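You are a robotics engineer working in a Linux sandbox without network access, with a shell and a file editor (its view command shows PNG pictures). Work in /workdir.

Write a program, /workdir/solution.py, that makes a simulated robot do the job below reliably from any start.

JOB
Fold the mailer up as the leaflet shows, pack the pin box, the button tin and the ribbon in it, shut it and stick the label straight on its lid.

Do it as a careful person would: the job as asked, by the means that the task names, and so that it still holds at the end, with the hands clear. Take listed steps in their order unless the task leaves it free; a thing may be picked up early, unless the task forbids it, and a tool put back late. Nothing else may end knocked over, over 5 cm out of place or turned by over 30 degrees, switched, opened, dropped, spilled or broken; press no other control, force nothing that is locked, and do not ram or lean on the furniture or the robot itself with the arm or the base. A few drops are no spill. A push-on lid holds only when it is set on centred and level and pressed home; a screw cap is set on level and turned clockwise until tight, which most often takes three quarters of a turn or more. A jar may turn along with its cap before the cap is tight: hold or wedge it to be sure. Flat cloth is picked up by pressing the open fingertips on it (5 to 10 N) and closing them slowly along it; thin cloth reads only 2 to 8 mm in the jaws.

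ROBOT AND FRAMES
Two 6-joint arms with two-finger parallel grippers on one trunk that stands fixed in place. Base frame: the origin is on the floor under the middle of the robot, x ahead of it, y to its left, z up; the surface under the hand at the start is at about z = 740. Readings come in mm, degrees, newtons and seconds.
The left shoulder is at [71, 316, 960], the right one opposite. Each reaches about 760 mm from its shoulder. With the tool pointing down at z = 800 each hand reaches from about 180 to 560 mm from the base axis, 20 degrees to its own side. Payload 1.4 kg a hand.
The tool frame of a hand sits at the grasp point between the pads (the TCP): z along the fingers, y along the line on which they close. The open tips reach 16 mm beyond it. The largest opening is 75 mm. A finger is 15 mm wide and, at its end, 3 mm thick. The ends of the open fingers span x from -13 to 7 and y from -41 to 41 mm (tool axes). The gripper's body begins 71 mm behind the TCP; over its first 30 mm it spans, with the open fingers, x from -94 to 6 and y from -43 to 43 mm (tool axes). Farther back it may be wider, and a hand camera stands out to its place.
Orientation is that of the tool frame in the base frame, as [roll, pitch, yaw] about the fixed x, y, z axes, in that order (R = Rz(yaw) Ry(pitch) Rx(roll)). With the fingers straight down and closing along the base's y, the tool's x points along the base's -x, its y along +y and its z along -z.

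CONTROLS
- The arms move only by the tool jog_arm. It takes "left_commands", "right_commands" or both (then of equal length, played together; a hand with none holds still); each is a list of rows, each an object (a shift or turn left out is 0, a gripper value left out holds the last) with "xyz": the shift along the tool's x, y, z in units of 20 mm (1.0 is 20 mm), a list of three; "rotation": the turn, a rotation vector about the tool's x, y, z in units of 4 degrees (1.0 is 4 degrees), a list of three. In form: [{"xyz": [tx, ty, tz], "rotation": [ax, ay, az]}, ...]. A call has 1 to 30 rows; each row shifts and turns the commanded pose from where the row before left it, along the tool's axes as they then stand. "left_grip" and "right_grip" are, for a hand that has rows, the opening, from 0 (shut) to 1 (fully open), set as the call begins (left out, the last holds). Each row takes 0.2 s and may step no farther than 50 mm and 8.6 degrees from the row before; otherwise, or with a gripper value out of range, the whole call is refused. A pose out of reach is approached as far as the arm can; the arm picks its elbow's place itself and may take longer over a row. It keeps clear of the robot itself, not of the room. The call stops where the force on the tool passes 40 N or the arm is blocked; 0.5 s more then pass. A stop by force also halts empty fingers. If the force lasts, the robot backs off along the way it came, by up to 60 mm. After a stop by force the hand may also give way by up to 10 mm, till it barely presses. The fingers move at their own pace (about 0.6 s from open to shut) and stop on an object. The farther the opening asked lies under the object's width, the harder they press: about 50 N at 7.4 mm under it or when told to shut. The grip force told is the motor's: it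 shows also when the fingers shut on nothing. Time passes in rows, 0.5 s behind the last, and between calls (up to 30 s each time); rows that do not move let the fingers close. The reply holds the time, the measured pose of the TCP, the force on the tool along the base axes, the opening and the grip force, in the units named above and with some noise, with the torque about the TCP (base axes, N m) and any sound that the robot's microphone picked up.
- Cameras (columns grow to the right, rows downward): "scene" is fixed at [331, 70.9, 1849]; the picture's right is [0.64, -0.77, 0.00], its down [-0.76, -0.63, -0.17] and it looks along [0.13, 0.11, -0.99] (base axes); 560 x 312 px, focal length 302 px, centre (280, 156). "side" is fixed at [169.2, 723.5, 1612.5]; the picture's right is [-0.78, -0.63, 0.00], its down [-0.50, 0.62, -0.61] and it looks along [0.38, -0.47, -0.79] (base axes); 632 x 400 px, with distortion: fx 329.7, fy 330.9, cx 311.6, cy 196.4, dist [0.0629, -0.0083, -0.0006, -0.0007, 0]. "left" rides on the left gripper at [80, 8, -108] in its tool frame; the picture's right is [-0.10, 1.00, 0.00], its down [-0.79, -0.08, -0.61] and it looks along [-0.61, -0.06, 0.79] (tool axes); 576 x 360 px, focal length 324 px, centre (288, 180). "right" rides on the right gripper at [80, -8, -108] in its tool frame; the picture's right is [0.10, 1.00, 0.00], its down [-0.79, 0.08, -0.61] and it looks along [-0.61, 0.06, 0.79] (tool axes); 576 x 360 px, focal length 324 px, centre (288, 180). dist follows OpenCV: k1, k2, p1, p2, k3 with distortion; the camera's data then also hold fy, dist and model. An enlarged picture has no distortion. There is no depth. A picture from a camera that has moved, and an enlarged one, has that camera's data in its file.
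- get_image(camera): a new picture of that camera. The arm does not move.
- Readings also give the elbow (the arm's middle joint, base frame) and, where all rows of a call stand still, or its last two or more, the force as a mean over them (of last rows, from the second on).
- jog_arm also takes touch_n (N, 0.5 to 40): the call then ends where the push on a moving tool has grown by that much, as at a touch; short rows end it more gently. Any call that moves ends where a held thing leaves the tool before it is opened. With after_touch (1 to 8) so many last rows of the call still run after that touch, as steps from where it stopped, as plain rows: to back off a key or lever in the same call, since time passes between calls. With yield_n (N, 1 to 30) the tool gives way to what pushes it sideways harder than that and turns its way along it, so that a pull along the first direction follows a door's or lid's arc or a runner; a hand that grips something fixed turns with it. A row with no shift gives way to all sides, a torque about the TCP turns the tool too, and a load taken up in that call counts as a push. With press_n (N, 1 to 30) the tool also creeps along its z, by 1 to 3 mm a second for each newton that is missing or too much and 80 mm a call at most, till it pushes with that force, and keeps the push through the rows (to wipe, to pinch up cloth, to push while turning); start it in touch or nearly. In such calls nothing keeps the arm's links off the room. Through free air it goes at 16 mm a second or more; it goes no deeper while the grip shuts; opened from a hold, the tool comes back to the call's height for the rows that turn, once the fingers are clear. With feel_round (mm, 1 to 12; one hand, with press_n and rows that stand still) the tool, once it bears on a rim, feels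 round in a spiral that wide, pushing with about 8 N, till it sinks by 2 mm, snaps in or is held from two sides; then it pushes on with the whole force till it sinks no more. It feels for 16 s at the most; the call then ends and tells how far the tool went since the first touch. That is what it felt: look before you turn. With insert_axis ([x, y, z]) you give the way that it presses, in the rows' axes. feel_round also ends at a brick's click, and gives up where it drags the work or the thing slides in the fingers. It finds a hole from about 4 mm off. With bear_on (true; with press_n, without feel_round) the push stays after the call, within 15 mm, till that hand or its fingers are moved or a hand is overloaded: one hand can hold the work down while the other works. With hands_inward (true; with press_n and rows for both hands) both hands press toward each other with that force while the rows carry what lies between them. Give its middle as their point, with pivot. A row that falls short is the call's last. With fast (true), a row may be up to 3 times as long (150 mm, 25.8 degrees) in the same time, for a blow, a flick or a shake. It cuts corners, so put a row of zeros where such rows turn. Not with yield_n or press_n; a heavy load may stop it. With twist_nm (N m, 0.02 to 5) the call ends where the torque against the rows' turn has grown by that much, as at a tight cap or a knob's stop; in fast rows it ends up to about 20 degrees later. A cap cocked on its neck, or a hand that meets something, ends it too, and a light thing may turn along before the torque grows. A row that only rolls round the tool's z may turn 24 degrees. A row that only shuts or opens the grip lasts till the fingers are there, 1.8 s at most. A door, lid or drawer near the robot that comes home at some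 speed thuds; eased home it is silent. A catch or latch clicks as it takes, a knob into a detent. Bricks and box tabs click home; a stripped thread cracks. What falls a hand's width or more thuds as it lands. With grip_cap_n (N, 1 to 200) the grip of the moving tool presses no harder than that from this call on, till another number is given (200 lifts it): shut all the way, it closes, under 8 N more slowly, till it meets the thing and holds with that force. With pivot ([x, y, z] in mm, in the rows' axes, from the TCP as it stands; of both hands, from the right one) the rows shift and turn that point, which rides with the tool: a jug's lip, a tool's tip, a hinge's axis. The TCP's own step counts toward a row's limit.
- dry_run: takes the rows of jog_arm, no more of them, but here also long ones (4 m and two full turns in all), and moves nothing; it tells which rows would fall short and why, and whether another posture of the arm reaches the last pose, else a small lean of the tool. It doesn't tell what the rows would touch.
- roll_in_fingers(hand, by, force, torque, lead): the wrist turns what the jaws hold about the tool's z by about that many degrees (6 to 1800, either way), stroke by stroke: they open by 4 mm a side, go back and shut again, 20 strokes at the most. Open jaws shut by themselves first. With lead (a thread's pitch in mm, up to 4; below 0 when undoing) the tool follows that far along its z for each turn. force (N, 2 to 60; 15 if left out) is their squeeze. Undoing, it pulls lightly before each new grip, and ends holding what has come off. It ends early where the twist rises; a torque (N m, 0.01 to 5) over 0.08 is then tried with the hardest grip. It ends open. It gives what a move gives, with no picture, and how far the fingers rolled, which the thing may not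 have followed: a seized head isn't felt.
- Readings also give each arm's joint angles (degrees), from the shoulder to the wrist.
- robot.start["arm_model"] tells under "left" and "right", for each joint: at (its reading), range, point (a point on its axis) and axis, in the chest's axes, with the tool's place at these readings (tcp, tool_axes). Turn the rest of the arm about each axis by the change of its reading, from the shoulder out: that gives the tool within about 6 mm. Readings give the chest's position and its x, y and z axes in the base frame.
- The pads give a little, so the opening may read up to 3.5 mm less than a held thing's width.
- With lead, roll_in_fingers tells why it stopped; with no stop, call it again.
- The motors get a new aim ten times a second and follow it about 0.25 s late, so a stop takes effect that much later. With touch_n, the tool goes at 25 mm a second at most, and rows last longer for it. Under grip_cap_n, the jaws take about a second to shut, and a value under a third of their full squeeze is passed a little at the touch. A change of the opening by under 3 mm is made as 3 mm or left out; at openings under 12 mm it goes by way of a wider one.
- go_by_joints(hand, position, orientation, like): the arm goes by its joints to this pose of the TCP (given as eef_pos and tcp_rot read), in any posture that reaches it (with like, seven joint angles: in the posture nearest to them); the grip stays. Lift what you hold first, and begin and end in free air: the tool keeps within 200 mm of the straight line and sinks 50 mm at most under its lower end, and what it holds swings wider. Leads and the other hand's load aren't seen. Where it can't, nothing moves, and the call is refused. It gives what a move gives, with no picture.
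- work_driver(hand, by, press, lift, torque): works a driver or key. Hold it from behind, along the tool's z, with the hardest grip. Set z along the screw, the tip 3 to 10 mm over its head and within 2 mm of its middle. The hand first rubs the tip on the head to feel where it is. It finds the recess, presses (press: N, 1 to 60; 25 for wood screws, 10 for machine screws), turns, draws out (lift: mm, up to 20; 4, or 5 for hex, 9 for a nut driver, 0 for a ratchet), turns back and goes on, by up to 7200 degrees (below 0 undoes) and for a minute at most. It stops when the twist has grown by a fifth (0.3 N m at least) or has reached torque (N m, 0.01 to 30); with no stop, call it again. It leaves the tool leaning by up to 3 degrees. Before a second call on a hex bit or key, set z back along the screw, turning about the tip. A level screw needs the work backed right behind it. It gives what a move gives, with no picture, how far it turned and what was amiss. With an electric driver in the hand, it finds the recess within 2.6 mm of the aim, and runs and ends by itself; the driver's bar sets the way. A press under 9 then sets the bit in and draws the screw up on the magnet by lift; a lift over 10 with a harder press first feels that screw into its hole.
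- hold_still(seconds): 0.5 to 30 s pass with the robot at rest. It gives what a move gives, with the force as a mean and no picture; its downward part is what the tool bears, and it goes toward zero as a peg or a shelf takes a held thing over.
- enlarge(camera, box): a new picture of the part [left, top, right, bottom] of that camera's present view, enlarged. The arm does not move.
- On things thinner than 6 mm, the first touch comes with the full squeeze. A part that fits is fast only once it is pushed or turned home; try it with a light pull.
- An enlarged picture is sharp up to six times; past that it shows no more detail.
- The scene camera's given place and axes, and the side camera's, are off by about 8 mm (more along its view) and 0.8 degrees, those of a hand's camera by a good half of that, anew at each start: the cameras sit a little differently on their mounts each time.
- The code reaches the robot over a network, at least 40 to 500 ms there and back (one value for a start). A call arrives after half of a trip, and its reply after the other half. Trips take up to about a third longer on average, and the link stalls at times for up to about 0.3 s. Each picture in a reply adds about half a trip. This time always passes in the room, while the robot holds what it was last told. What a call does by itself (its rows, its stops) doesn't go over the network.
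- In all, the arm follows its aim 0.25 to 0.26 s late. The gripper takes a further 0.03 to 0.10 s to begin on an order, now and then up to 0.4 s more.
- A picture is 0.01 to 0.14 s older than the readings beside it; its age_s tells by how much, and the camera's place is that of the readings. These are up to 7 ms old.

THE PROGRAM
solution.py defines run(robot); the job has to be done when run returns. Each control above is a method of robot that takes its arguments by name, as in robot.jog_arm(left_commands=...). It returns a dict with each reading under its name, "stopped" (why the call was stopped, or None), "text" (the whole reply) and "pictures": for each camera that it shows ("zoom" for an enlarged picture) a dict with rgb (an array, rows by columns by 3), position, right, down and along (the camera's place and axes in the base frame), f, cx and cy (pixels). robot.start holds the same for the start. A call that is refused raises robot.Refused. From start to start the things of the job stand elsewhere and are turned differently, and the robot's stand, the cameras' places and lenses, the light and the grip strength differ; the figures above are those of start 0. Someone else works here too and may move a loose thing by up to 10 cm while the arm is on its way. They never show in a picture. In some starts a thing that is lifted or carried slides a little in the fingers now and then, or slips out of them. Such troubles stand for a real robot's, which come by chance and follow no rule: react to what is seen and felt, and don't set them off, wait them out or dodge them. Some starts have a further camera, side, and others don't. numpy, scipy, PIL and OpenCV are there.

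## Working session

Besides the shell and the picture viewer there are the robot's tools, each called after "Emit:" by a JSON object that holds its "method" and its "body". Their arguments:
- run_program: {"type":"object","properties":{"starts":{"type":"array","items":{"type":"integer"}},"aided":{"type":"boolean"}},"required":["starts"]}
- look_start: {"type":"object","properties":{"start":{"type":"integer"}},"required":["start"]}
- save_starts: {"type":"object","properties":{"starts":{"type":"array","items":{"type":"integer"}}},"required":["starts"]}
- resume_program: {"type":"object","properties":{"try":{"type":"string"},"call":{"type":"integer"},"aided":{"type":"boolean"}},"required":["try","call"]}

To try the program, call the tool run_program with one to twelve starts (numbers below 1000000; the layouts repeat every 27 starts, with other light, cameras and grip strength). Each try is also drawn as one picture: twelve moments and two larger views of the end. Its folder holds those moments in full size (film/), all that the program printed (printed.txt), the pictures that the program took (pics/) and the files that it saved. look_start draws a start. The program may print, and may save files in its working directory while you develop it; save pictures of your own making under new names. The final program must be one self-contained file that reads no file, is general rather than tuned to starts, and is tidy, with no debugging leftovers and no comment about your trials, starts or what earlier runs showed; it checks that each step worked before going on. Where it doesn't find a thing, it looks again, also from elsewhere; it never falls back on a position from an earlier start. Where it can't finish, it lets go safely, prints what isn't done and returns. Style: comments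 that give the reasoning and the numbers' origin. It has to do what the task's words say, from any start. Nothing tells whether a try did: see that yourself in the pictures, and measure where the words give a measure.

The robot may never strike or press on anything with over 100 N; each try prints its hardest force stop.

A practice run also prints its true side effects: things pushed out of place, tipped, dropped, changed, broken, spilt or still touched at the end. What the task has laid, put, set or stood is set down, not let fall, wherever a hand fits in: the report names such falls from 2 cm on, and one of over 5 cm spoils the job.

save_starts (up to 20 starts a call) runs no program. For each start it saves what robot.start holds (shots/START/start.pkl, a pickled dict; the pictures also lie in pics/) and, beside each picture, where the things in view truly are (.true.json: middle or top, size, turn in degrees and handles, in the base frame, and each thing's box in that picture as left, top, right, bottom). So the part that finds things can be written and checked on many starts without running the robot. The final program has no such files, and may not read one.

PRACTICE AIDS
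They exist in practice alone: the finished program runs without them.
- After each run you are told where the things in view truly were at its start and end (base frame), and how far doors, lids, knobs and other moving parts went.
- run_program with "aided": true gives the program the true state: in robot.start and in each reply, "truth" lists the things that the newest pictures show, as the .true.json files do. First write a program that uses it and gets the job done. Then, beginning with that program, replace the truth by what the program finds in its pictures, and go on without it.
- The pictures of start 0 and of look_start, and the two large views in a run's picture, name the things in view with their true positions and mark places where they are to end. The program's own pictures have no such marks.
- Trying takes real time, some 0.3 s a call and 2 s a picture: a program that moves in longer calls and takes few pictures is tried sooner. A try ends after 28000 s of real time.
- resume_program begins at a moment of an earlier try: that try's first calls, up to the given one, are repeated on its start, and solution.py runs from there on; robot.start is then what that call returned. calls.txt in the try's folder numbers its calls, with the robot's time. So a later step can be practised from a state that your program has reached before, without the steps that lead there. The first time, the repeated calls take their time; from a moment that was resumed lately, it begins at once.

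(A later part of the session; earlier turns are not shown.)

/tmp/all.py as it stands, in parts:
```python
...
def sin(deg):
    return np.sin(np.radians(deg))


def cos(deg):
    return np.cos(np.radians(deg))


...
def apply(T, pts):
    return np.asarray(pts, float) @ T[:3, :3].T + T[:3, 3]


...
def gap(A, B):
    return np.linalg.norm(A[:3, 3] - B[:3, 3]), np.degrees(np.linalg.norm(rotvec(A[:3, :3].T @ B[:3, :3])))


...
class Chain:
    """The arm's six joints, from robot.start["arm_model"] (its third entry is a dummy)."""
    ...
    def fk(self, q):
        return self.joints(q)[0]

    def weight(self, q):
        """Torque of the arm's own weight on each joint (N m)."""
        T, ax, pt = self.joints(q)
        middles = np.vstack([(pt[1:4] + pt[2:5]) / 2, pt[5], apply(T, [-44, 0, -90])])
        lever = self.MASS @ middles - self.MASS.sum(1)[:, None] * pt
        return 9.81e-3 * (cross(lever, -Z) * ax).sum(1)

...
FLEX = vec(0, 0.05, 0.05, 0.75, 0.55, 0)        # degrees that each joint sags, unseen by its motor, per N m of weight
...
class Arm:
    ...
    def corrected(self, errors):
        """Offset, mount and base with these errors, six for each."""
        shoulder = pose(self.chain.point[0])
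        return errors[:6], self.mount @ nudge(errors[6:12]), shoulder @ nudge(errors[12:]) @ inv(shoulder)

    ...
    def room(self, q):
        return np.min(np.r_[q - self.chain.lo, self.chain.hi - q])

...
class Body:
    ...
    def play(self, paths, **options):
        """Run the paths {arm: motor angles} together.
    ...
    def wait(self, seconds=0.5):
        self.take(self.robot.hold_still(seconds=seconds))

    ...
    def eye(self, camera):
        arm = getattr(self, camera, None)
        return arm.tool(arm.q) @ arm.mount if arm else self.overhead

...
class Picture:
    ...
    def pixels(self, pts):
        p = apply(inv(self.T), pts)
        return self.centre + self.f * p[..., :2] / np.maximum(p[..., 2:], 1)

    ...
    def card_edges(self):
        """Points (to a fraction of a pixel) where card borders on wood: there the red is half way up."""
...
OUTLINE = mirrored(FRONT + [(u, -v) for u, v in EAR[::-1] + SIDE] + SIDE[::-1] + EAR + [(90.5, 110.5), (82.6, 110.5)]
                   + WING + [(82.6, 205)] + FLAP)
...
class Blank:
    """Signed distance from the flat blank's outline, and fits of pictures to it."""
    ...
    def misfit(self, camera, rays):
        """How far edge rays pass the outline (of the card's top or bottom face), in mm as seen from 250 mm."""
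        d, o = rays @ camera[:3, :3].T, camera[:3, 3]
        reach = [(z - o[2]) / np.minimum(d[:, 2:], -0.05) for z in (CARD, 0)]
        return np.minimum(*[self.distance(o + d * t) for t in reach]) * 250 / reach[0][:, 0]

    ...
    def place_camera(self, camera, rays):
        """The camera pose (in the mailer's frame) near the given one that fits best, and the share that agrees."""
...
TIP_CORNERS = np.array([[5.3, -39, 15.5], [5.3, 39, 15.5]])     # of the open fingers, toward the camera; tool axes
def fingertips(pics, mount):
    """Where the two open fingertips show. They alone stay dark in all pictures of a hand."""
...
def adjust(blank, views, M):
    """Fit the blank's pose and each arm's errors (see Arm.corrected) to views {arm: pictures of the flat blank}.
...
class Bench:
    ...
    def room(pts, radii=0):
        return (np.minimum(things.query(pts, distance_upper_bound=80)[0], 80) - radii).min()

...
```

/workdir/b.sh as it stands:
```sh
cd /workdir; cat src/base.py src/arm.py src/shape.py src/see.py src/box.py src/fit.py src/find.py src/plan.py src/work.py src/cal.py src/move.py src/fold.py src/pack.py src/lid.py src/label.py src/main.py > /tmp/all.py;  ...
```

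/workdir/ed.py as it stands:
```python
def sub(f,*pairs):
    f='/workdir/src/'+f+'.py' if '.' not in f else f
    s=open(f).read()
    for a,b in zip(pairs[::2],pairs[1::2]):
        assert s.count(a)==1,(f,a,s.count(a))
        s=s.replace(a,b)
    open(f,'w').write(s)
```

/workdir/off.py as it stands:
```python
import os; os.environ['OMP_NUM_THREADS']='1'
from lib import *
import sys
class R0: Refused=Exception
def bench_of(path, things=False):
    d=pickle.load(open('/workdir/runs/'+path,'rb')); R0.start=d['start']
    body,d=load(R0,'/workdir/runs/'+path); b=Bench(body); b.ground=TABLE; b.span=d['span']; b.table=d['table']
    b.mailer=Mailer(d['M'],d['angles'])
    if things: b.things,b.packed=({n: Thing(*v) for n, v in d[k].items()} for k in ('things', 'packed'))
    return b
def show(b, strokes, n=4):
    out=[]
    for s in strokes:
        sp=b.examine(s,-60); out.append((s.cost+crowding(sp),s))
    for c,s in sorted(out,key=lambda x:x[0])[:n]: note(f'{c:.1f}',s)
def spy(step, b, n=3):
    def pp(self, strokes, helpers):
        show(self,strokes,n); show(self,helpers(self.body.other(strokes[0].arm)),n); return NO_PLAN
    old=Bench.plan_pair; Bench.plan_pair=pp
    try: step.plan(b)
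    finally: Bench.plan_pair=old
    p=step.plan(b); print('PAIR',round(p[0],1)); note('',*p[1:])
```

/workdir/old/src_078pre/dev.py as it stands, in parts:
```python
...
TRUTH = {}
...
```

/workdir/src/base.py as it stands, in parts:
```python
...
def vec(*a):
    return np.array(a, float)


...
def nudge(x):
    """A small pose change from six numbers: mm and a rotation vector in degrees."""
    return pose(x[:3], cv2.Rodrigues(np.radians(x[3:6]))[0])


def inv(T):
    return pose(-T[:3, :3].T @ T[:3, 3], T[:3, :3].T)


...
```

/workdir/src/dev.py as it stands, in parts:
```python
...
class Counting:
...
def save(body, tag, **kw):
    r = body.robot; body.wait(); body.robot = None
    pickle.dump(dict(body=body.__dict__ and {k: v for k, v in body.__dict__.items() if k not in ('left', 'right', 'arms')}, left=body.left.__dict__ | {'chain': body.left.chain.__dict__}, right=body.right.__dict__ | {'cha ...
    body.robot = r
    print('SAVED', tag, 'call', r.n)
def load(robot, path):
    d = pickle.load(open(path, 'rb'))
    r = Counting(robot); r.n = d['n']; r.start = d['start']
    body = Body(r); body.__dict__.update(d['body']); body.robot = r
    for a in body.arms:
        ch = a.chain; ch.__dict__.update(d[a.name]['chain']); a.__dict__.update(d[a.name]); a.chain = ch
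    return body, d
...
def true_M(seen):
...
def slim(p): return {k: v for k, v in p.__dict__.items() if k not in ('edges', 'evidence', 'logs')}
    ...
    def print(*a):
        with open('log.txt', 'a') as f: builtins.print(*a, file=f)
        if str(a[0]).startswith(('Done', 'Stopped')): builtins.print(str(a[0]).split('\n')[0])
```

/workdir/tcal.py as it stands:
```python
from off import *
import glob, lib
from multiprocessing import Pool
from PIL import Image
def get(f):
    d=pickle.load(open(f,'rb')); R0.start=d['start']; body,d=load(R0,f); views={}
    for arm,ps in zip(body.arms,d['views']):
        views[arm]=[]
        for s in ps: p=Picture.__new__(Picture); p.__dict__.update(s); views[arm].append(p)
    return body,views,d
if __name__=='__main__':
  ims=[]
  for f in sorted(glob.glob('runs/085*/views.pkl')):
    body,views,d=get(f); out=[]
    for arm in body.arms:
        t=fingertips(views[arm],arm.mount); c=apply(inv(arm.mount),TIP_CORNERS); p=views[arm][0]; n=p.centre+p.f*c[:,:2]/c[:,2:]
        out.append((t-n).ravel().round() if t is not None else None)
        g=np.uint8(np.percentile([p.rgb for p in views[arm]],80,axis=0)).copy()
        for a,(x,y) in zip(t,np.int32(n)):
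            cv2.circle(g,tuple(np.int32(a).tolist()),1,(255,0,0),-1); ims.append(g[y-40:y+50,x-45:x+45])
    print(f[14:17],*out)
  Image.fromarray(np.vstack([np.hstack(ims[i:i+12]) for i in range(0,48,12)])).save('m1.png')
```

```bash
cd /workdir && cat > t1.py <<'E'
from tcal import *
ims=[]
for n,vs in ((119,((0,2),(1,4))),(113,((1,6),)),(200,((1,6),)),(202,((0,6),)),(205,((1,3),))):
    body,views,d=get(f'runs/085_start{n}/views.pkl'); bl=Blank(); M,es,mis=adjust(bl,views,d['M'])
    for a,i in vs:
        arm=body.arms[a]; pic=views[arm][i]; offset,mount,base=arm.corrected(es[a]); im=pic.rgb.copy()
        print(n,a,i,es[a],'J1',np.array([p.q[0] for p in views[arm]]).round(),'J3',np.array([p.q[2] for p in views[arm]]).round())
        pic.T=base@arm.chain.fk(pic.q+FLEX*arm.chain.weight(pic.q)+offset)@mount
        cv2.polylines(im,[np.int32(pic.pixels(apply(M,np.c_[OUTLINE,np.full(len(OUTLINE),3)])))],True,(255,0,0),1); ims.append(cv2.resize(im,None,fx=.62,fy=.62,interpolation=cv2.INTER_AREA))
Image.fromarray(np.vstack([np.hstack(ims[:3]),np.hstack(ims[3:])])).save('m1.png')
E
python3 t1.py
```

```text
119 0 2 [-2.1  0.2  0.2  3.7 -0.2  0.4  3.1 -5.4  4.5 -0.1 -0.1  0.8  4.3  1.1 -1.8 -0.1 -0.9  0. ] J1 [28. 40. 24. 56.  9.  8. 42. 34. 31.] J3 [ 92. 133.  36.  52.  66. 142.  61. 105. 141.]
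119 1 4 [ 1.1 -0.2  0.6 -3.6 -2.9 -0.1 -2.7 -2.7  7.1  0.5  0.2  0.  -4.3 -1.1  3.8 -0.3 -0.8  0. ] J1 [53. 41. 70. 40. 37. 33. 40. 29. 56.] J3 [ 84.  54.  42.  79.  25.  56. 127.  87.  56.]
113 1 6 [ -1.2   0.3  -2.1   4.9   0.9  -1.1   0.8   1.4   3.8   0.1   0.1   0.1   4.6   1.1 -10.5  -0.3  -1.   -0. ] J1 [71. 44. 76. 37. 51. 49. 47. 35. 41.] J3 [ 92.  28.  58.  87. 111.  69.  19.  52. 111.]
200 1 6 [ 1.1 -0.3  0.6 -3.5 -3.  -0.2 -0.7  1.6 -0.2 -0.1  0.  -0.2 -4.4 -1.3  1.  -0.3 -0.9  0. ] J1 [56. 68. 37. 72. 42. 47. 34. 31. 59.] J3 [88. 77. 52. 48. 84. 46. 35. 93. 63.]
202 0 6 [ 0.1 -0.1  0.4 -0.8  1.9  1.2 -2.5  1.9  3.1 -0.3  0.1 -0.2  0.2 -2.2  2.9  0.1 -0.7 -0. ] J1 [38. 35. 51. 71. 27. 22. 33. 54. 39.] J3 [100.  52. 142.  81. 123.  73. 136. 100.  31.]
205 1 3 [-0.7 -0.   0.2  4.2  1.3 -3.5 -0.2 -3.8  0.6 -0.1  0.3  0.2  2.5  0.4 -4.1 -0.1 -0.8 -0. ] J1 [77. 46. 62. 65. 58. 37. 37. 42. 56.] J3 [ 70.  77. 110.  31.  52.  91.  52. 140.  88.]
```

View /workdir/m1.png

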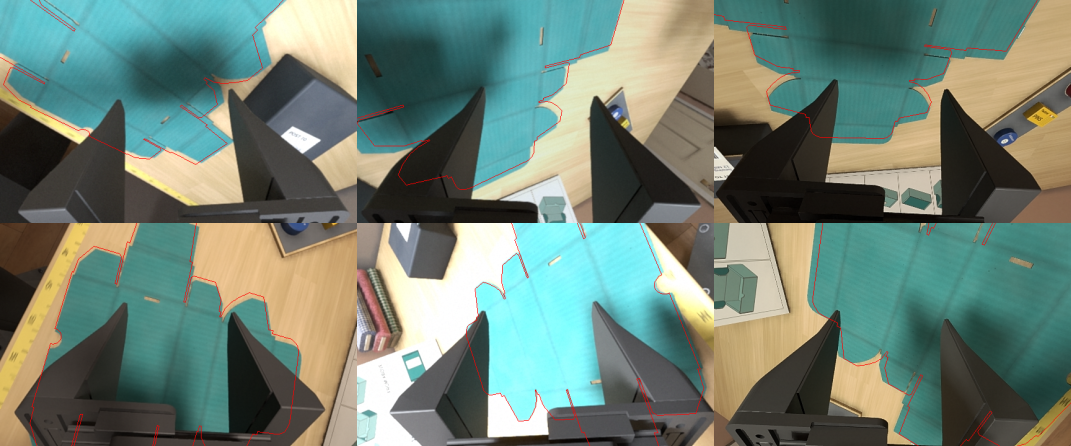

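```bash
cd /workdir && grep -n "class Chain" -A62 src/base.py; cat > t1.py <<'E'
from tcal import *
def one(f):
    body,views,d=get(f); bl=Blank(); M,es,mis=adjust(bl,views,d['M']); out=[]
    for arm,e in zip(body.arms,es):
        offset,mount,base=arm.corrected(e); vs=[]
        for i,pic in enumerate(views[arm]):
            rays=pic.rays(pic.card_edges()); rays=rays[::max(1,len(rays)//350)]
            if len(rays)<100: continue
            c,g=bl.place_camera(inv(M)@base@arm.chain.fk(pic.q+FLEX*arm.chain.weight(pic.q)+offset)@mount,rays)
            if g.mean()<.6: continue
            J=np.array([bl.misfit(c@nudge(x),rays[g])-bl.misfit(c@nudge(-x),rays[g]) for x in 0.1*np.eye(6)]).T/0.2/0.6
            sp=np.linalg.inv(J.T@J+1e-4*np.eye(6))+np.diag(vec(.5,.5,.5,.12,.12,.12)**2)
            vs.append((pic.q,c,np.linalg.cholesky(np.linalg.inv(sp)).T))
        out.append((vs,fingertips(views[arm],arm.mount),e))
    return f,M,d['true'],out
pickle.dump(Pool(2).map(one,sorted(glob.glob('runs/085*/views.pkl'))),open('cams.pkl','wb'))
E
python3 t1.py
```

```text
114:class Chain:
115-    """The arm's six joints, from robot.start["arm_model"] (its third entry is a dummy)."""
116-    REAL = [0, 1, 3, 4, 5, 6]
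117-    # Rough masses (kg) of upper arm, forearm, the two wrist links and the gripper of an arm this size.
118-    MASS = np.triu(np.tile([1.2, 1.0, 0.45, 0.35, 0.6], (6, 1)), -1)
119-
120-    def __init__(self, model, chest):
121-        self.q0 = np.array(model['at'])[self.REAL]
122-        self.axis = np.array([unit(a) for a in np.array(model['axis'])[self.REAL]])
123-        self.point = np.array(model['point'])[self.REAL] + chest
124-        self.lo, self.hi = np.array(model['range'])[self.REAL].T
125-        self.tool = pose(np.array(model['tcp']) + chest, Rot.from_matrix(np.array(model['tool_axes']).T).as_matrix())
126-        self.K = np.array([[[0, -a[2], a[1]], [a[2], 0, -a[0]], [-a[1], a[0], 0]] for a in self.axis])
127-        self.KK = self.K @ self.K
128-
129-    def joints(self, q):
130-        """Tool pose, and each joint's axis and point, at these angles."""
131-        a = np.radians(q - self.q0)[:, None, None]
132-        Rs = np.eye(3) + np.sin(a) * self.K + (1 - np.cos(a)) * self.KK
133-        R, t, ax, pt = np.eye(3), np.zeros(3), [], []
134-        for Ri, w, p in zip(Rs, self.axis, self.point):
135-            ax.append(R @ w)
136-            pt.append(R @ p + t)
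137-            R = R @ Ri
138-            t = pt[-1] - R @ p
139-        return pose(t, R) @ self.tool, np.array(ax), np.array(pt)
140-
141-    def fk(self, q):
142-        return self.joints(q)[0]
143-
144-    def weight(self, q):
145-        """Torque of the arm's own weight on each joint (N m)."""
146-        T, ax, pt = self.joints(q)
147-        middles = np.vstack([(pt[1:4] + pt[2:5]) / 2, pt[5], apply(T, [-44, 0, -90])])
148-        lever = self.MASS @ middles - self.MASS.sum(1)[:, None] * pt
149-        return 9.81e-3 * (cross(lever, -Z) * ax).sum(1)
150-
151-    def ik(self, T, q, lever=200):
152-        """Joint angles for T near q, and what is left of the error (mm; a turn counts at this lever)."""
153-        q, last = np.array(q, float), np.inf
154-        for i in range(40):
155-            F, ax, pt = self.joints(q)
156-            e = np.r_[T[:3, 3] - F[:3, 3], lever * cv2.Rodrigues(T[:3, :3] @ F[:3, :3].T)[0].ravel()]
157-            left = np.linalg.norm(e)
158-            if left < 0.05 or (i > 8 and left > 0.995 * last):
159-                break
160-            last = left
161-            J = np.vstack([cross(ax, F[:3, 3] - pt).T, lever * ax.T])
162-            damp = lever ** 2 / 400 * np.eye(6)
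163-            dq = np.degrees(np.linalg.solve(J.T @ J + damp, J.T @ e))
164-            pinned = ((q <= self.lo) & (dq < 0)) | ((q >= self.hi) & (dq > 0))
165-            if pinned.any():
166-                J[:, pinned] = 0
167-                dq = np.degrees(np.linalg.solve(J.T @ J + damp, J.T @ e))
168-            q = np.clip(q + dq * min(1, 25 / (np.abs(dq).max() + 1e-9)), self.lo, self.hi)
169-        return q, left
```

```bash
cd /workdir && cat > t1.py <<'E'
from tcal import *
D=pickle.load(open('cams.pkl','rb'))
def one(it):
    f,M,true,arms=it; body,views,d=get(f); s=f[14:17]
    for arm,(vs,tips,e0) in zip(body.arms,arms):
        usual=vec(1,.7,.7,1.5,2,2,5,5,8,.5,.5,.5,8,8,4,.7,.7,1); p=views[arm][0]
        def res(x,kind):
            offset,mount,base=arm.corrected(x[:18]*usual); y=x[18:]; out=[x]; ch=copy.copy(arm.chain)
            if kind=='len': ch.point=ch.point+3*y.reshape(6,3)
            for q,c,W in vs:
                w=arm.chain.weight(q); dq=0; B=base
                if kind=='flex': dq=y[:6]*vec(0,.05,.1,.5,.5,.5)*w
                if kind=='scale': dq=y[:6]*0.015*(q-ch.q0)
                if kind=='play': dq=y[:6]*0.3*np.tanh(w/0.05)
                if kind=='sin': dq=y[:6]*np.sin(np.radians(q))+y[6:12]*np.cos(np.radians(q))
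                E=inv(c)@inv(M)@B@ch.fk(q+FLEX*w+offset+dq)@mount
                out.append(W@np.r_[E[:3,3],np.degrees(cv2.Rodrigues(E[:3,:3])[0].ravel())])
            c=apply(inv(mount),TIP_CORNERS); out.append((p.centre+p.f*c[:,:2]/c[:,2:]-tips).ravel()/.4)
            return np.concatenate(out)
        s+=' | '
        for kind,n in (('none',0),('flex',6),('scale',6),('sin',12),('len',18)):
            r=least_squares(res,np.zeros(18+n),args=(kind,)); s+=f' {kind} {2*r.cost:.0f}'
    return s
for s in Pool(2).map(one,[D[i] for i in (0,1,2,4,7,10)]): print(s)
E
python3 t1.py; ls runs/085_start119/pics/*_left.json | head -4; cat $(ls runs/085_start119/pics/*_left.json | sed -n 4p) | tr -d ' \n'; echo; cat $(ls runs/085_start119/pics/*_left.json | sed -n 5p) | tr -d ' \n'; echo; sed -n 1,22p runs/085_start119/calls.txt | tr '\n' ';'
```

```text
113 |  none 79 flex 72 scale 67 sin 57 len 68 |  none 650 flex 587 scale 528 sin 435 len 469
119 |  none 456 flex 400 scale 348 sin 294 len 343 |  none 454 flex 371 scale 293 sin 226 len 286
200 |  none 90 flex 86 scale 65 sin 60 len 64 |  none 273 flex 235 scale 150 sin 130 len 194
202 |  none 1132 flex 1060 scale 750 sin 654 len 822 |  none 79 flex 70 scale 54 sin 47 len 62
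205 |  none 66 flex 63 scale 58 sin 48 len 54 |  none 389 flex 387 scale 362 sin 327 len 309
208 |  none 63 flex 60 scale 56 sin 52 len 51 |  none 57 flex 51 scale 46 sin 37 len 45
runs/085_start119/pics/000_left.json
runs/085_start119/pics/009_left.json
runs/085_start119/pics/013_left.json
runs/085_start119/pics/017_left.json
{"position":[568.0,206.0,1017.0],"right":[0.8936,-0.439,0.0931],"down":[-0.3972,-0.6776,0.6189],"along":[-0.2086,-0.59,-0.7799],"f":323.9,"cx":288.0,"cy":180.0,"age_s":0.045}
{"position":[413.2,-7.7,1046.5],"right":[0.7017,-0.7098,0.0618],"down":[-0.6988,-0.7026,-0.1339],"along":[0.1384,0.0507,-0.9891],"f":323.9,"cx":288.0,"cy":180.0,"age_s":0.02}
1 0.4 s get_image;2 4.4 s jog_arm;3 7.9 s jog_arm;4 8.1 s get_image;5 14.1 s jog_arm;6 15.3 s hold_still;7 15.5 s get_image;8 18.9 s jog_arm;9 20.1 s hold_still;10 20.3 s get_image;11 25.8 s jog_arm;12 26.9 s hold_still;13 27.1 s get_image;14 30.4 s jog_arm;15 31.6 s hold_still;16 31.8 s get_image;17 38.3 s jog_arm;18 39.6 s hold_still;19 39.8 s get_image;20 44.8 s jog_arm;21 46.0 s hold_still;22 46.2 s get_image;
```

```bash
cd /workdir && cat > t1.py <<'E'
from tcal import *
D=pickle.load(open('cams.pkl','rb'))
for i,a in ((0,1),(1,0),(1,1),(4,0),(7,1)):
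    f,M,true,arms=D[i]; body,views,d=get(f); arm=body.arms[a]; vs,tips,e=arms[a]; offset,mount,base=arm.corrected(e); print(f[14:17],arm.name,e[:6])
    for q,c,W in vs:
        R=arm.chain.fk(q); mod=true@inv(M)@base@arm.chain.fk(q+FLEX*arm.chain.weight(q)+offset); me=true@c@inv(mount)
        print('  ',q.round().astype(int),'model',(mod-R)[:3,3].round(),'seen',(me-R)[:3,3].round(),np.round(gap(mod,R),1),np.round(gap(me,R),1),'**'*int(gap(me,mod)[0]>4))
E
python3 t1.py | tr -s ' ' | sed 's/\. / /g; s/\.\]/]/g'
```

```text
113 right [-1.2 0.3 -2.1 4.9 0.9 -1.1]
 [ 71 28 92 45 112 -76] model [ 9 -8 -6] seen [12 -9 -5] [13 5] [16.1 4.8] **
 [ 44 63 28 81 87 -76] model [ 1 -10 -5] seen [-5 -7 -7] [11.3 4.3] [11.6 4.4] **
 [ 76 52 58 69 124 -72] model [ 9 -7 -4] seen [13 -7 -4] [12.4 5.1] [15.6 5.2] 
 [ 37 28 87 47 77 -70] model [ 2 -7 -6] seen [ 3 -7 -6] [9.6 4 ] [9.7 4 ] 
 [ 51 7 111 37 100 35] model [ 4 -10 -7] seen [ 5 -11 -8] [13.1 4.6] [14.1 4.5] 
 [49 39 69 74 98 45] model [ 4 -10 -2] seen [ 5 -8 -1] [10.7 4.2] [9.6 4.2] 
 [47 65 19 83 89 60] model [ -0 -12 -9] seen [-10 -11 -11] [15.4 4.4] [18.7 4.8] **
 [35 59 52 59 49 96] model [ 3 -4 -10] seen [ 2 -5 -11] [11.5 3.5] [12.1 3.5] 
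 [ 41 23 111 25 74 112] model [ 5 -6 -12] seen [ 5 -8 -11] [14.1 4 ] [14.4 4.1] 
119 left [-2.1 0.2 0.2 3.7 -0.2 0.4]
 [ 28 23 92 60 98 -109] model [ 1 10 -4] seen [ 2 11 -3] [10.4 4.1] [11.5 4.2] 
 [ 40 7 133 -2 111 -95] model [ 6 11 -13] seen [ 7 12 -13] [18 4.5] [18.9 4.3] 
 [ 24 57 36 82 89 -86] model [ 1 9 -3] seen [-9 5 -7] [9.4 4.3] [12 4.8] **
 [ 56 58 52 78 135 -69] model [11 11 -1] seen [12 12 -1] [15.7 4 ] [17.3 4.1] 
 [ 9 53 66 81 64 58] model [5 3 5] seen [5 3 5] [7.6 3.9] [7.3 4.1] 
 [ 8 3 142 -3 62 71] model [ 2 3 -9] seen [ 2 4 -10] [10.1 4.6] [10.4 4.4] 
 [42 43 61 75 95 76] model [ 4 13 -3] seen [ 5 14 -2] [14.1 4.2] [15.2 4.2] 
 [ 34 21 105 47 103 95] model [ 2 12 -4] seen [ 1 10 -4] [12.4 4.1] [11.1 4.2] 
 [ 31 -16 141 19 101 104] model [ 2 10 -13] seen [ 3 8 -13] [16.5 4.3] [15.4 4.2] 
119 right [ 1.1 -0.2 0.6 -3.6 -2.9 -0.1]
 [ 53 40 84 26 102 -112] model [-7 3 2] seen [-5 2 2] [7.9 2.7] [6.1 2.9] 
 [ 41 45 54 71 87 -97] model [-4 6 2] seen [-4 6 2] [7.6 3.3] [8 3.3] 
 [ 70 61 42 75 124 -42] model [-8 5 -9] seen [-6 3 -8] [12.8 3.2] [11.2 3.2] 
 [40 33 79 50 96 11] model [-5 6 3] seen [-6 6 3] [8.1 3.2] [8.6 3.2] 
 [37 70 25 75 64 24] model [-2 3 4] seen [-5 10 -2] [5.4 3.2] [11.6 3.4] **
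 [33 45 56 77 74 40] model [-2 5 3] seen [-3 6 4] [6.8 3.6] [7.6 3.4] 
 [ 40 5 127 7 93 96] model [-10 3 9] seen [-9 3 11] [14.2 2.9] [14.7 2.9] 
 [ 29 38 87 38 71 101] model [-5 1 9] seen [-5 1 10] [10.4 3.3] [10.9 3.4] 
 [ 56 51 56 57 103 106] model [-6 6 2] seen [-6 5 1] [8.8 2.9] [8 2.9] 
202 left [ 0.1 -0.1 0.4 -0.8 1.9 1.2]
 [ 38 23 100 45 85 -107] model [-1 2 2] seen [0 3 2] [3.1 2.4] [3.6 2.5] 
 [ 35 47 52 77 84 -99] model [0 0 2] seen [-1 -0 3] [1.7 2.5] [3.6 2.7] 
 [ 51 -13 142 19 99 -66] model [-1 3 3] seen [0 3 3] [4.2 2.2] [4.2 2.1] 
 [ 71 43 81 68 130 -23] model [ 0 -3 3] seen [ 0 -5 3] [3.7 2.6] [5.4 3.1] 
 [ 27 -3 123 34 79 31] model [-1 1 0] seen [-1 1 0] [1.4 2.3] [1.2 2.1] 
 [22 49 73 72 61 71] model [-1 -0 -4] seen [-0 -1 -4] [3.6 2.6] [3.7 2.4] 
 [ 33 12 136 -7 61 95] model [-0 -0 -2] seen [-6 2 -7] [1.9 2.3] [9.3 4.1] **
 [ 54 19 100 51 99 96] model [ 1 -0 -0] seen [ 2 1 -0] [1.5 2.5] [2.6 2.4] 
 [ 39 64 31 78 99 111] model [ 1 -1 -1] seen [-0 -2 -1] [1.7 2.4] [2.5 2.5] 
205 right [-0.7 -0 0.2 4.2 1.3 -3.5]
 [ 77 43 70 69 120 -104] model [15 -9 -5] seen [17 -9 -6] [18.5 8 ] [20.1 8.1] 
 [ 46 37 77 64 86 -102] model [ 7 -10 -5] seen [ 8 -9 -6] [13.2 6.3] [13.6 6.4] 
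 [ 62 21 110 25 108 -73] model [ 12 -13 -8] seen [ 14 -14 -9] [19.5 7.8] [21.2 7.6] 
 [ 65 66 31 73 117 -34] model [ 14 -12 -3] seen [ 5 -14 -4] [18.9 8 ] [14.9 8.1] **
 [58 51 52 76 79 14] model [ 12 -16 -5] seen [ 12 -16 -6] [20.6 6.2] [20.9 6.4] 
 [37 35 91 43 54 62] model [ 5 -10 -11] seen [ 4 -10 -11] [15.3 4.8] [15 5] 
 [37 53 52 75 54 92] model [ 4 -8 -9] seen [-1 -9 -9] [12.2 4.7] [12.4 4.6] **
 [ 42 -7 140 14 66 101] model [ 6 -10 -19] seen [ 6 -11 -19] [22.1 5.6] [22.4 5.4] 
 [ 56 33 88 49 103 110] model [ 6 -17 -11] seen [ 8 -17 -10] [20.9 7.3] [21.1 7.1] 
```

```bash
cd /workdir && cat > e.py <<'E'
from ed import sub
sub('cal', """                body.wait()
                views""", """                body.play({arm: [q]})
                views""")
E
PYTHONPATH=. python3 e.py && sh b.sh
```

```text
(no output)
```

Emit:
{"method": "run_program", "body": {"starts": [119], "aided": true}}

```text
start 119: the program ran to its end; ended at 136 s after 76 calls; force stops 0; side effects: none; picture: runs/086_start119/film.png
truly, at the start (base frame, mm): mailer middle [420.0, 94.0, 741.0], turned -68.0 degrees; pin box middle [541.0, 493.0, 756.0], turned -27.0 degrees; mailer inside top [423.0, 95.0, 743.0], turned -68.0 degrees; button tin middle [499.0, 427.0, 756.0], turned -45.0 degrees; ribbon middle [583.0, 558.0, 756.0], turned -13.0 degrees; label middle [607.0, -64.0, 815.0], turned -55.0 degrees; mailer right inner wall middle [490.0, -83.0, 741.0], turned to -0.0 degrees (shut 90.0, open 0.0); mailer right front ear middle [388.0, -38.0, 741.0], turned to -0.0 degrees (shut 90.0, open 0.0); mailer left inner wall middle [349.0, 271.0, 741.0], turned to -0.0 degrees (shut 90.0, open 0.0); mailer right wall top middle [478.0, -53.0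, 741.0], turned to -0.0 degrees (shut 90.0, open 0.0); mailer right outer wall middle [465.0, -21.0, 741.0], turned to -0.0 degrees (shut 90.0, open 0.0); mailer left wall top middle [361.0, 241.0, 741.0], turned to -0.0 degrees (shut 90.0, open 0.0); parts board middle [541.0, 493.0, 744.0], turned -33.0 degrees
truly, at the end (base frame, mm): mailer middle [420.0, 94.0, 741.0], turned -68.0 degrees; pin box middle [541.0, 493.0, 756.0], turned -27.0 degrees; mailer inside top [423.0, 95.0, 743.0], turned -68.0 degrees; button tin middle [499.0, 427.0, 756.0], turned -45.0 degrees; ribbon middle [583.0, 558.0, 756.0], turned -13.0 degrees; label middle [607.0, -64.0, 815.0], turned -55.0 degrees; mailer left inner wall middle [349.0, 271.0, 741.0], turned to -0.0 degrees (shut 90.0, open 0.0); mailer left wall top middle [361.0, 241.0, 741.0], turned to -0.0 degrees (shut 90.0, open 0.0); mailer left outer wall middle [374.0, 209.0, 741.0], turned to -0.0 degrees (shut 90.0, open 0.0); mailer left back ear middle [451.0, 226.0, 741.0], turned to 0.0 degrees (shut 90.0, open 0.0); parts board middle [541.0, 493.0, 744.0], turned -33.0 degrees; mailer left front ear middle [306.0, 169.0, 741.0], turned to -0.0 degrees (shut 90.0, open 0.0); mailer left lid wing middle [527.0, 249.0, 741.0], turned to 0.0 degrees (shut 90.0, open 0.0); mailer right inner wall middle [490.0, -83.0, 741.0], turned to -0.0 degrees (shut 90.0, open 0.0); mailer right front ear middle [388.0, -38.0, 741.0], turned to -0.0 degrees (shut 90.0, open 0.0); mailer right wall top middle [478.0, -53.0, 741.0], turned to -0.0 degrees (shut 90.0, open 0.0)
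truly, parts that move: mailer right inner wall turns from 90 (shut) to 0 (open) degrees: -0 at the start, -0 to -0 on the way, -0 at the end; mailer right front ear turns from 90 (shut) to 0 (open) degrees: -0 at the start, -0 to -0 on the way, -0 at the end; mailer left inner wall turns from 90 (shut) to 0 (open) degrees: -0 at the start, -0 to -0 on the way, -0 at the end; mailer right wall top turns from 90 (shut) to 0 (open) degrees: -0 at the start, -0 to -0 on the way, -0 at the end; mailer right outer wall turns from 90 (shut) to 0 (open) degrees: -0 at the start, -0 to -0 on the way, -0 at the end; mailer left wall top turns from 90 (shut) to 0 (open) degrees: -0 at the start, -0 to -0 on the way, -0 at the end; mailer left outer wall turns from 90 (shut) to 0 (open) degrees: -0 at the start, -0 to -0 on the way, -0 at the end; mailer left back ear turns from 90 (shut) to 0 (open) degrees: 0 at the start, 0 to 0 on the way, 0 at the end
Done: the mailer is folded, packed, shut and labelled.
```

```bash
cd /workdir && grep -a -E "^calibrated|^scene" runs/086*/log.txt
```

```text
calibrated True [413.  106.6] -66.5 2.46
scene 0.78 [-6.2 -1.8 19.8] corr [-6.9 12.4  0. ] 1.9
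```

```bash
cd /workdir && cat > e.py <<'E'
from ed import sub
sub('cal', """                body.play({arm: [q]})
""", """                body.wait()
                print(arm.name, q.round(), arm.q - q, np.array(body.robot.last[arm.name + '_joint angles'])[Chain.REAL] - arm.q, arm.force) #dev
""")
E
PYTHONPATH=. python3 e.py && sh b.sh
```

```text
(no output)
```

Emit:
{"method": "run_program", "body": {"starts": [119], "aided": true}}

```text
start 119: the program ran to its end; ended at 141 s after 76 calls; force stops 0; side effects: none; picture: runs/087_start119/film.png
truly, at the start (base frame, mm): mailer middle [420.0, 94.0, 741.0], turned -68.0 degrees; pin box middle [541.0, 493.0, 756.0], turned -27.0 degrees; mailer inside top [423.0, 95.0, 743.0], turned -68.0 degrees; button tin middle [499.0, 427.0, 756.0], turned -45.0 degrees; ribbon middle [583.0, 558.0, 756.0], turned -13.0 degrees; label middle [607.0, -64.0, 815.0], turned -55.0 degrees; mailer right inner wall middle [490.0, -83.0, 741.0], turned to -0.0 degrees (shut 90.0, open 0.0); mailer right front ear middle [388.0, -38.0, 741.0], turned to -0.0 degrees (shut 90.0, open 0.0); mailer left inner wall middle [349.0, 271.0, 741.0], turned to -0.0 degrees (shut 90.0, open 0.0); mailer right wall top middle [478.0, -53.0, 741.0], turned to -0.0 degrees (shut 90.0, open 0.0); mailer right outer wall middle [465.0, -21.0, 741.0], turned to -0.0 degrees (shut 90.0, open 0.0); mailer left wall top middle [361.0, 241.0, 741.0], turned to -0.0 degrees (shut 90.0, open 0.0); parts board middle [541.0, 493.0, 744.0], turned -33.0 degrees
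truly, at the end (base frame, mm): mailer middle [420.0, 94.0, 741.0], turned -68.0 degrees; pin box middle [541.0, 493.0, 756.0], turned -27.0 degrees; mailer inside top [423.0, 95.0, 743.0], turned -68.0 degrees; button tin middle [499.0, 427.0, 756.0], turned -45.0 degrees; ribbon middle [583.0, 558.0, 756.0], turned -13.0 degrees; label middle [607.0, -64.0, 815.0], turned -55.0 degrees; mailer left inner wall middle [349.0, 271.0, 741.0], turned to -0.0 degrees (shut 90.0, open 0.0); mailer left wall top middle [361.0, 241.0, 741.0], turned to -0.0 degrees (shut 90.0, open 0.0); mailer left outer wall middle [374.0, 209.0, 741.0], turned to -0.0 degrees (shut 90.0, open 0.0); mailer left back ear middle [451.0, 226.0, 741.0], turned to 0.0 degrees (shut 90.0, open 0.0); parts board middle [541.0, 493.0, 744.0], turned -33.0 degrees; mailer left front ear middle [306.0, 169.0, 741.0], turned to -0.0 degrees (shut 90.0, open 0.0); mailer left lid wing middle [527.0, 249.0, 741.0], turned to 0.0 degrees (shut 90.0, open 0.0); mailer right inner wall middle [490.0, -83.0, 741.0], turned to -0.0 degrees (shut 90.0, open 0.0); mailer right front ear middle [388.0, -38.0, 741.0], turned to -0.0 degrees (shut 90.0, open 0.0); mailer right wall top middle [478.0, -53.0, 741.0], turned to -0.0 degrees (shut 90.0, open 0.0)
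truly, parts that move: mailer right inner wall turns from 90 (shut) to 0 (open) degrees: -0 at the start, -0 to -0 on the way, -0 at the end; mailer right front ear turns from 90 (shut) to 0 (open) degrees: -0 at the start, -0 to -0 on the way, -0 at the end; mailer left inner wall turns from 90 (shut) to 0 (open) degrees: -0 at the start, -0 to -0 on the way, -0 at the end; mailer right wall top turns from 90 (shut) to 0 (open) degrees: -0 at the start, -0 to -0 on the way, -0 at the end; mailer right outer wall turns from 90 (shut) to 0 (open) degrees: -0 at the start, -0 to -0 on the way, -0 at the end; mailer left wall top turns from 90 (shut) to 0 (open) degrees: -0 at the start, -0 to -0 on the way, -0 at the end; mailer left outer wall turns from 90 (shut) to 0 (open) degrees: -0 at the start, -0 to -0 on the way, -0 at the end; mailer left back ear turns from 90 (shut) to 0 (open) degrees: 0 at the start, 0 to 0 on the way, 0 at the end
Done: the mailer is folded, packed, shut and labelled.
```

```bash
cd /workdir && grep -a -E "^(left|right)" runs/087*/log.txt | tr -s ' ' | sed 's/\. / /g'
```

```text
left [ 28 23 92 61 98 -110.] [-0.1 0.1 0.1 -0.2 -0.1 0.7] [ 0.1 -0.1 0.1 0 -0 0 ] [-2.4 2.1 -0.3]
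left [ 40 7 132 -2 111 -95.] [-0 0.2 0.3 -0.3 0.1 0 ] [ 0.1 0.1 -0 0 0.1 0 ] [ 3.1 -1.6 -0.4]
left [ 24 57 36 81 89 -87.] [-0 -0.2 0.2 -0.1 -0 0.1] [ 0 -0.1 0.1 -0.1 -0 0.1] [-6.5 2.7 -1.5]
left [ 56 57 53 77 135 -69.] [-0 0.7 0 0.1 -0.2 0.1] [-0 -0 -0 -0 0 0.] [ 3.1 -5.7 -0.3]
left [ 9 53 66 81 64 58.] [ 0 0.4 -0.6 0.3 0.3 0.2] [ 0 0 -0.1 0.1 -0 -0.1] [ 4.6 -0.9 -0 ]
left [ 8 3 142 -3 62 71.] [-0 0.2 0.1 0 0 0.1] [-0 0.1 0 -0.1 -0 -0 ] [ 3.1 -0.6 -0.6]
left [43 43 61 75 95 76.] [-0.2 -0.2 0.4 -0.1 0.1 0.1] [-0.1 0 -0.1 -0 -0.1 -0 ] [-2.5 3 -0.8]
left [ 34 21 105 47 103 95.] [-0.3 0.3 -0.1 -0 -0.1 0 ] [ 0 0 0 -0.1 0.1 0 ] [ 3.1 -2.5 0.3]
left [ 31 -16 141 19 101 103.] [ 0.1 0 -0 0.2 0.1 0.4] [ 0 0 -0 0 0.1 0 ] [ 2.1 -1.9 0.6]
right [ 53 40 83 26 102 -112.] [-0 -0 -0.3 0.9 -0 0.1] [ 0 -0 0.1 -0 -0 -0.1] [-2.6 -4.1 0.2]
right [ 41 44 54 71 87 -97.] [ 0.1 0.4 -0.1 0.2 0.2 0.3] [ 0 -0 -0 -0 -0.1 -0 ] [-4.8 -3.9 -2.1]
right [ 70 61 42 75 124 -42.] [ 0 -0.2 0.4 0 -0 -0 ] [-0.1 -0 0 0 -0.1 -0 ] [-1.9 -8.3 -0.9]
right [40 33 79 50 96 10.] [ 0.1 0.5 -0.6 0.4 0.1 0.2] [-0.1 0 -0 0 -0 0 ] [3.6 3.7 0.9]
right [37 71 23 75 64 23.] [ 0.1 -1.8 3.4 -1.9 0.3 0.4] [-0.1 0.4 -0.8 0.5 0 -0.1] [-5.3 -3.2 -0.6]
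right [33 44 57 77 73 40.] [ 0.1 0.2 -0.2 -0.2 -0.1 0.1] [-0 0 -0.2 0.1 0.1 -0 ] [5.2 3.4 1 ]
right [ 40 5 127 7 93 96.] [-0.1 -0.1 -0.2 0.3 -0.2 0.2] [-0 0 0 0 -0 -0.] [3.2 1.6 0.3]
right [ 29 38 86 38 71 101.] [ 0 -0.3 0.4 -0.1 0.2 0.3] [-0 0 0 0 -0 0.] [-4.8 -2 -0.3]
right [ 57 51 55 57 103 106.] [ 0 -0.1 0.6 -0.2 0 0.1] [-0 0 0 0 -0 -0.1] [-3.3 -6.1 -1.4]
```

```bash
cd /workdir && for s in 103 109; do grep -a -A12 "staged" runs/084_start$s/log.txt | grep -a -E "staged|pin box" | cut -c1-120; done; grep -a -E "(tin|box|ribbon) (left|right) " runs/08[123]*/log.txt | cut -c1-140;  sed -n 49,87p src/arm.py
```

```text
  * staged left 1 {turned: 90, tilt: 36} 
  * staged left 1 {spot: [-193, 24, 0], toward: -140} 
  (727) pin box left 0.79 at [698. 273. 748.] by [  0.5 -16.8   0. ] err [14.9 -8.5] -0.5
  (760) pin box scene 0.80 at [464. 346. 740.] by [-3.7  0.5  0. ] err [-0.4  0.7] -0.6
== pack the pin box #1 call 762 real 1887 cpu 202
  (766) pin box left 0.82 at [465. 347. 740.] by [ 1.3 -0.7  0. ] err [1.1 1. ] -0.6
  * staged left 1 {turned: 90, tilt: -6} card:9
  * staged left 1 {spot: [-235, 12, 0], toward: -40} 
  (786) pin box left 0.85 at [513. 267. 748.] by [ 0.  -1.8  0. ] err [ 1.6 -2.5] 0.3
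  (819) pin box scene 0.81 at [406. 402. 740.] by [-0.7 -2.   0. ] err [ 1.3 -0.3] -0.6
== pack the pin box #1 call 821 real 2226 cpu 137
  (829) pin box left 0.84 at [409. 398. 740.] by [-5.   0.7 -2.5] err [ 4.8 -4.1] -3.0
  (962) pin box left 0.22 at [511. 302. 748.] by [-12.5   3.2  -3.9] err [ 8.3 37.3] -3.2
  (982) pin box left 0.46 at [502. 257. 740.] by [-6.2 -2.4 -4.9] err [-0.2 -6.8] -3.4
  (1020) button tin left 0.69 at [597. 286. 748.] by [ 5.5 -7.   0. ] err [ 5.1 -8.2] -0.0
  (1061) ribbon left 0.81 at [440. 327. 748.] by [ 0. -7.  0.] err [-0.6 -7.1] 0.0
    def tool(self, q):
        return self.base @ self.chain.fk(q + self.bend(q))

    def tips(self, q):
        return self.tool(q) @ pose(TIP * Z)

    @property
    def torque(self):
        """What the joints put on the things touched, from how far they trail their aims (N m)."""
        return STIFF * np.radians(self.wanted - self.q)

    @property
    def felt(self):
        """The force that the fingertip puts on what it touches. The joints with the least friction count most."""
        T, ax, pt = self.chain.joints(self.q)
        doubt = STIFF * np.radians(STICK)
        return np.linalg.lstsq(cross(ax, apply(T, TIP * Z + self.contact) - pt) / 1000 / doubt[:, None], self.torque / doubt, rcond=None)[0]

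    @property
    def now(self):
        return self.tips(self.q - GIVE * self.torque)

    @property
    def aim(self):
        return self.tips(self.aim_q)

    def follow(self, T, q, lever=200):
        """Motor angles near q that put the fingertips at T, and the error left."""
        true, left = self.chain.ik(inv(self.base) @ T @ pose(-TIP * Z), q + self.bend(q), lever)
        return true - self.bend(true - self.offset), left

    def solve(self, T):
        """As follow, but from any posture; joints at their very ends count as error."""
        best = None
        for seed in [self.aim_q] + [vec(self.aim_q[0], 30, 85, 35, 90, roll) for roll in (0, 85, -85)]:
            q, left = self.follow(T, seed)
            left += max(0, 1.5 - self.room(q))
            if best is None or left < best[1]:
                best = q, left
```

```bash
cd /workdir && cat > e.py <<'E'
from ed import sub
sub('cal', """                print(arm.name, q.round(), arm.q - q, np.array(body.robot.last[arm.name + '_joint angles'])[Chain.REAL] - arm.q, arm.force) #dev
""", "", "misfit < 3.5", "misfit < 2.5",
"""            if left < 0.5 and arm.room(q) > 6 and""", """            # With the elbow bent by less than this, the views are up to a centimetre off what the others tell.
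            if left < 0.5 and q[2] > 48 and arm.room(q) > 6 and""",
"""        save(body, 'views', views=[[slim(p) for p in views[arm]] for arm in body.arms], M=bench.mailer.M, true='mailer' in TRUTH and true_M(TRUTH)) #dev
""", "")
sub('see', """    fit = least_squares(residuals, fit.x, loss='soft_l1', f_scale=2.5)
""", """    for loss in ('soft_l1', 'cauchy'):
        fit = least_squares(residuals, fit.x, loss=loss, f_scale=2.5)
""", "np.sqrt(np.mean(fit.fun ** 2))", "np.percentile(np.abs(fit.fun), 75)")
E
PYTHONPATH=. python3 e.py && sh b.sh
cat > t1.py <<'E'
from tcal import *
def one(f):
    body,views,d=get(f); return round(float(adjust(Blank(),views,d['M'])[2]),2)
print(Pool(2).map(one,sorted(glob.glob('runs/085*/views.pkl'))))
E
python3 t1.py
grep -a -B4 -A4 "stopped in row.*force" runs/084_start10[013]/log.txt | cut -d- -f2- | cut -c1-230 | grep -v SAVED; awk '$1>=722 && $1<=735' runs/084_start100/calls.txt | tr '\n' ';'
```

```text
[1.44, 1.48, 1.24, 1.13, 1.11, 0.85, 0.99, 1.06, 1.13, 1.07, 0.94, 0.92]
  <695> 0.60 at [385.  47.] -88 err 0.7 0.5 0.1 
   (711) stopped in row 4 (left hand): the held thing left the tool; the commanded pose is now the measured one
  [722] 15 tip [89.4 25.3 14.4] w 18.0 f [ 3.6 -1.  -8.5]: F=89 rfe=89 lfe=90 lbe=90 RO=90 LO=90 RT=80 LT=74 RI=99 LI=106 | M 3.1 3.5 -1.4 
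   (723) stopped in row 4 (left hand): the held thing left the tool; the commanded pose is now the measured one
runs/084_start100/log.txt:   (731) stopped in row 4 (left hand): the force on the tool passed its limit at 40 N (the readings are from after the stop); the commanded pose is now the measured one
   (736) heard: click
   (736) stopped in row 5 (left hand): the held thing left the tool; the commanded pose is now the measured one
  [740] 18 tip [88.5 27.3 14.8] w 14.3 f [  1.2   0.2 -18.6]: F=89 rfe=89 lfe=89 lbe=89 RO=90 LO=90 RT=80 LT=80 RI=99 LI=100 | M 3.1 4.5 -1.4 heard: click
  <751> 0.57 at [395.  47.] -90 err 1.1 0.7 -0.0 | F=90 B=89 rfe=90 lfe=90 rbe=90 lbe=90 RO=91 LO=90 RT=80 LT=80 RI=100 LI=100
-
  <326> 0.28 at [416. 173.] -75 err -0.1 -0.6 -0.1 
  <340> 0.36 at [401. 190.] -65 err -0.0 -0.3 -0.0 | B=70 rfe=35 rbe=7 lbe=-12 RI=25 LI=23
  * 16.8 right 1 (56, -1, array([[7, 115], [ 59, -10]])) reach:3 things:8 aim:8
  <344> 0.36 at [402. 190.] -65 err 0.1 0.2 0.1 
runs/084_start101/log.txt:   (345) stopped in row 3 (right hand): the force on the tool passed its limit at 40 N (the readings are from after the stop); the commanded pose is now the measured one
  TROUBLE an arm was stopped on its way
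  <354> 0.35 at [402. 190.] -65 err 0.1 -0.1 0.1 | B=70 rfe=35(32) rbe=7 lbe=-12 RI=25 LI=23
== fold up the front wall #1 call 354 real 755 cpu 96
  * 17.7 right 1 (56, -1, array([[7, 109], [ 59,-3]])) reach:9 things:5
-
  * 5.1 right 1 {u: 45, tilt: 42} card:7
  <672> 0.46 at [434. 155.] -89 err 0.2 -0.4 0.2 
   (687) stopped in row 2 (left hand): the held thing left the tool; the commanded pose is now the measured one
   (691) stopped in row 4 (left hand): the held thing left the tool; the commanded pose is now the measured one
runs/084_start103/log.txt:   (695) stopped in row 10 (left hand): the force on the tool passed its limit at 40 N (the readings are from after the stop); the commanded pose is now the measured one
   (701) heard: click
  [702] 15 tip [89.3 23.2 13.1] w 17.3 f [ 3.9 -1.5 -9.8]: F=89 rfe=89 lfe=90 lbe=90 RO=90 LO=90 RT=79 LT=81 RI=100 LI=99 | M 1.8 3.0 -1.5 heard: click
   (703) stopped in row 4 (left hand): the held thing left the tool; the commanded pose is now the measured one
  <716> 0.50 at [440. 156.] -91 err -0.3 -0.2 -0.1 | F=90 B=89 rfe=90 lfe=90 rbe=90 lbe=90 RO=92 LO=90 RT=80 LT=80 RI=100 LI=100
722 1656.5 s enlarge;723 1659.0 s jog_arm;724 1660.3 s go_by_joints;725 1661.5 s go_by_joints;726 1663.2 s jog_arm;727 1664.8 s jog_arm;728 1668.4 s jog_arm;729 1670.6 s jog_arm;730 1672.8 s jog_arm;731 1674.6 s jog_arm;732 1675.8 s go_by_joints;733 1677.0 s go_by_joints;734 1678.8 s jog_arm;735 1680.6 s jog_arm;
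```

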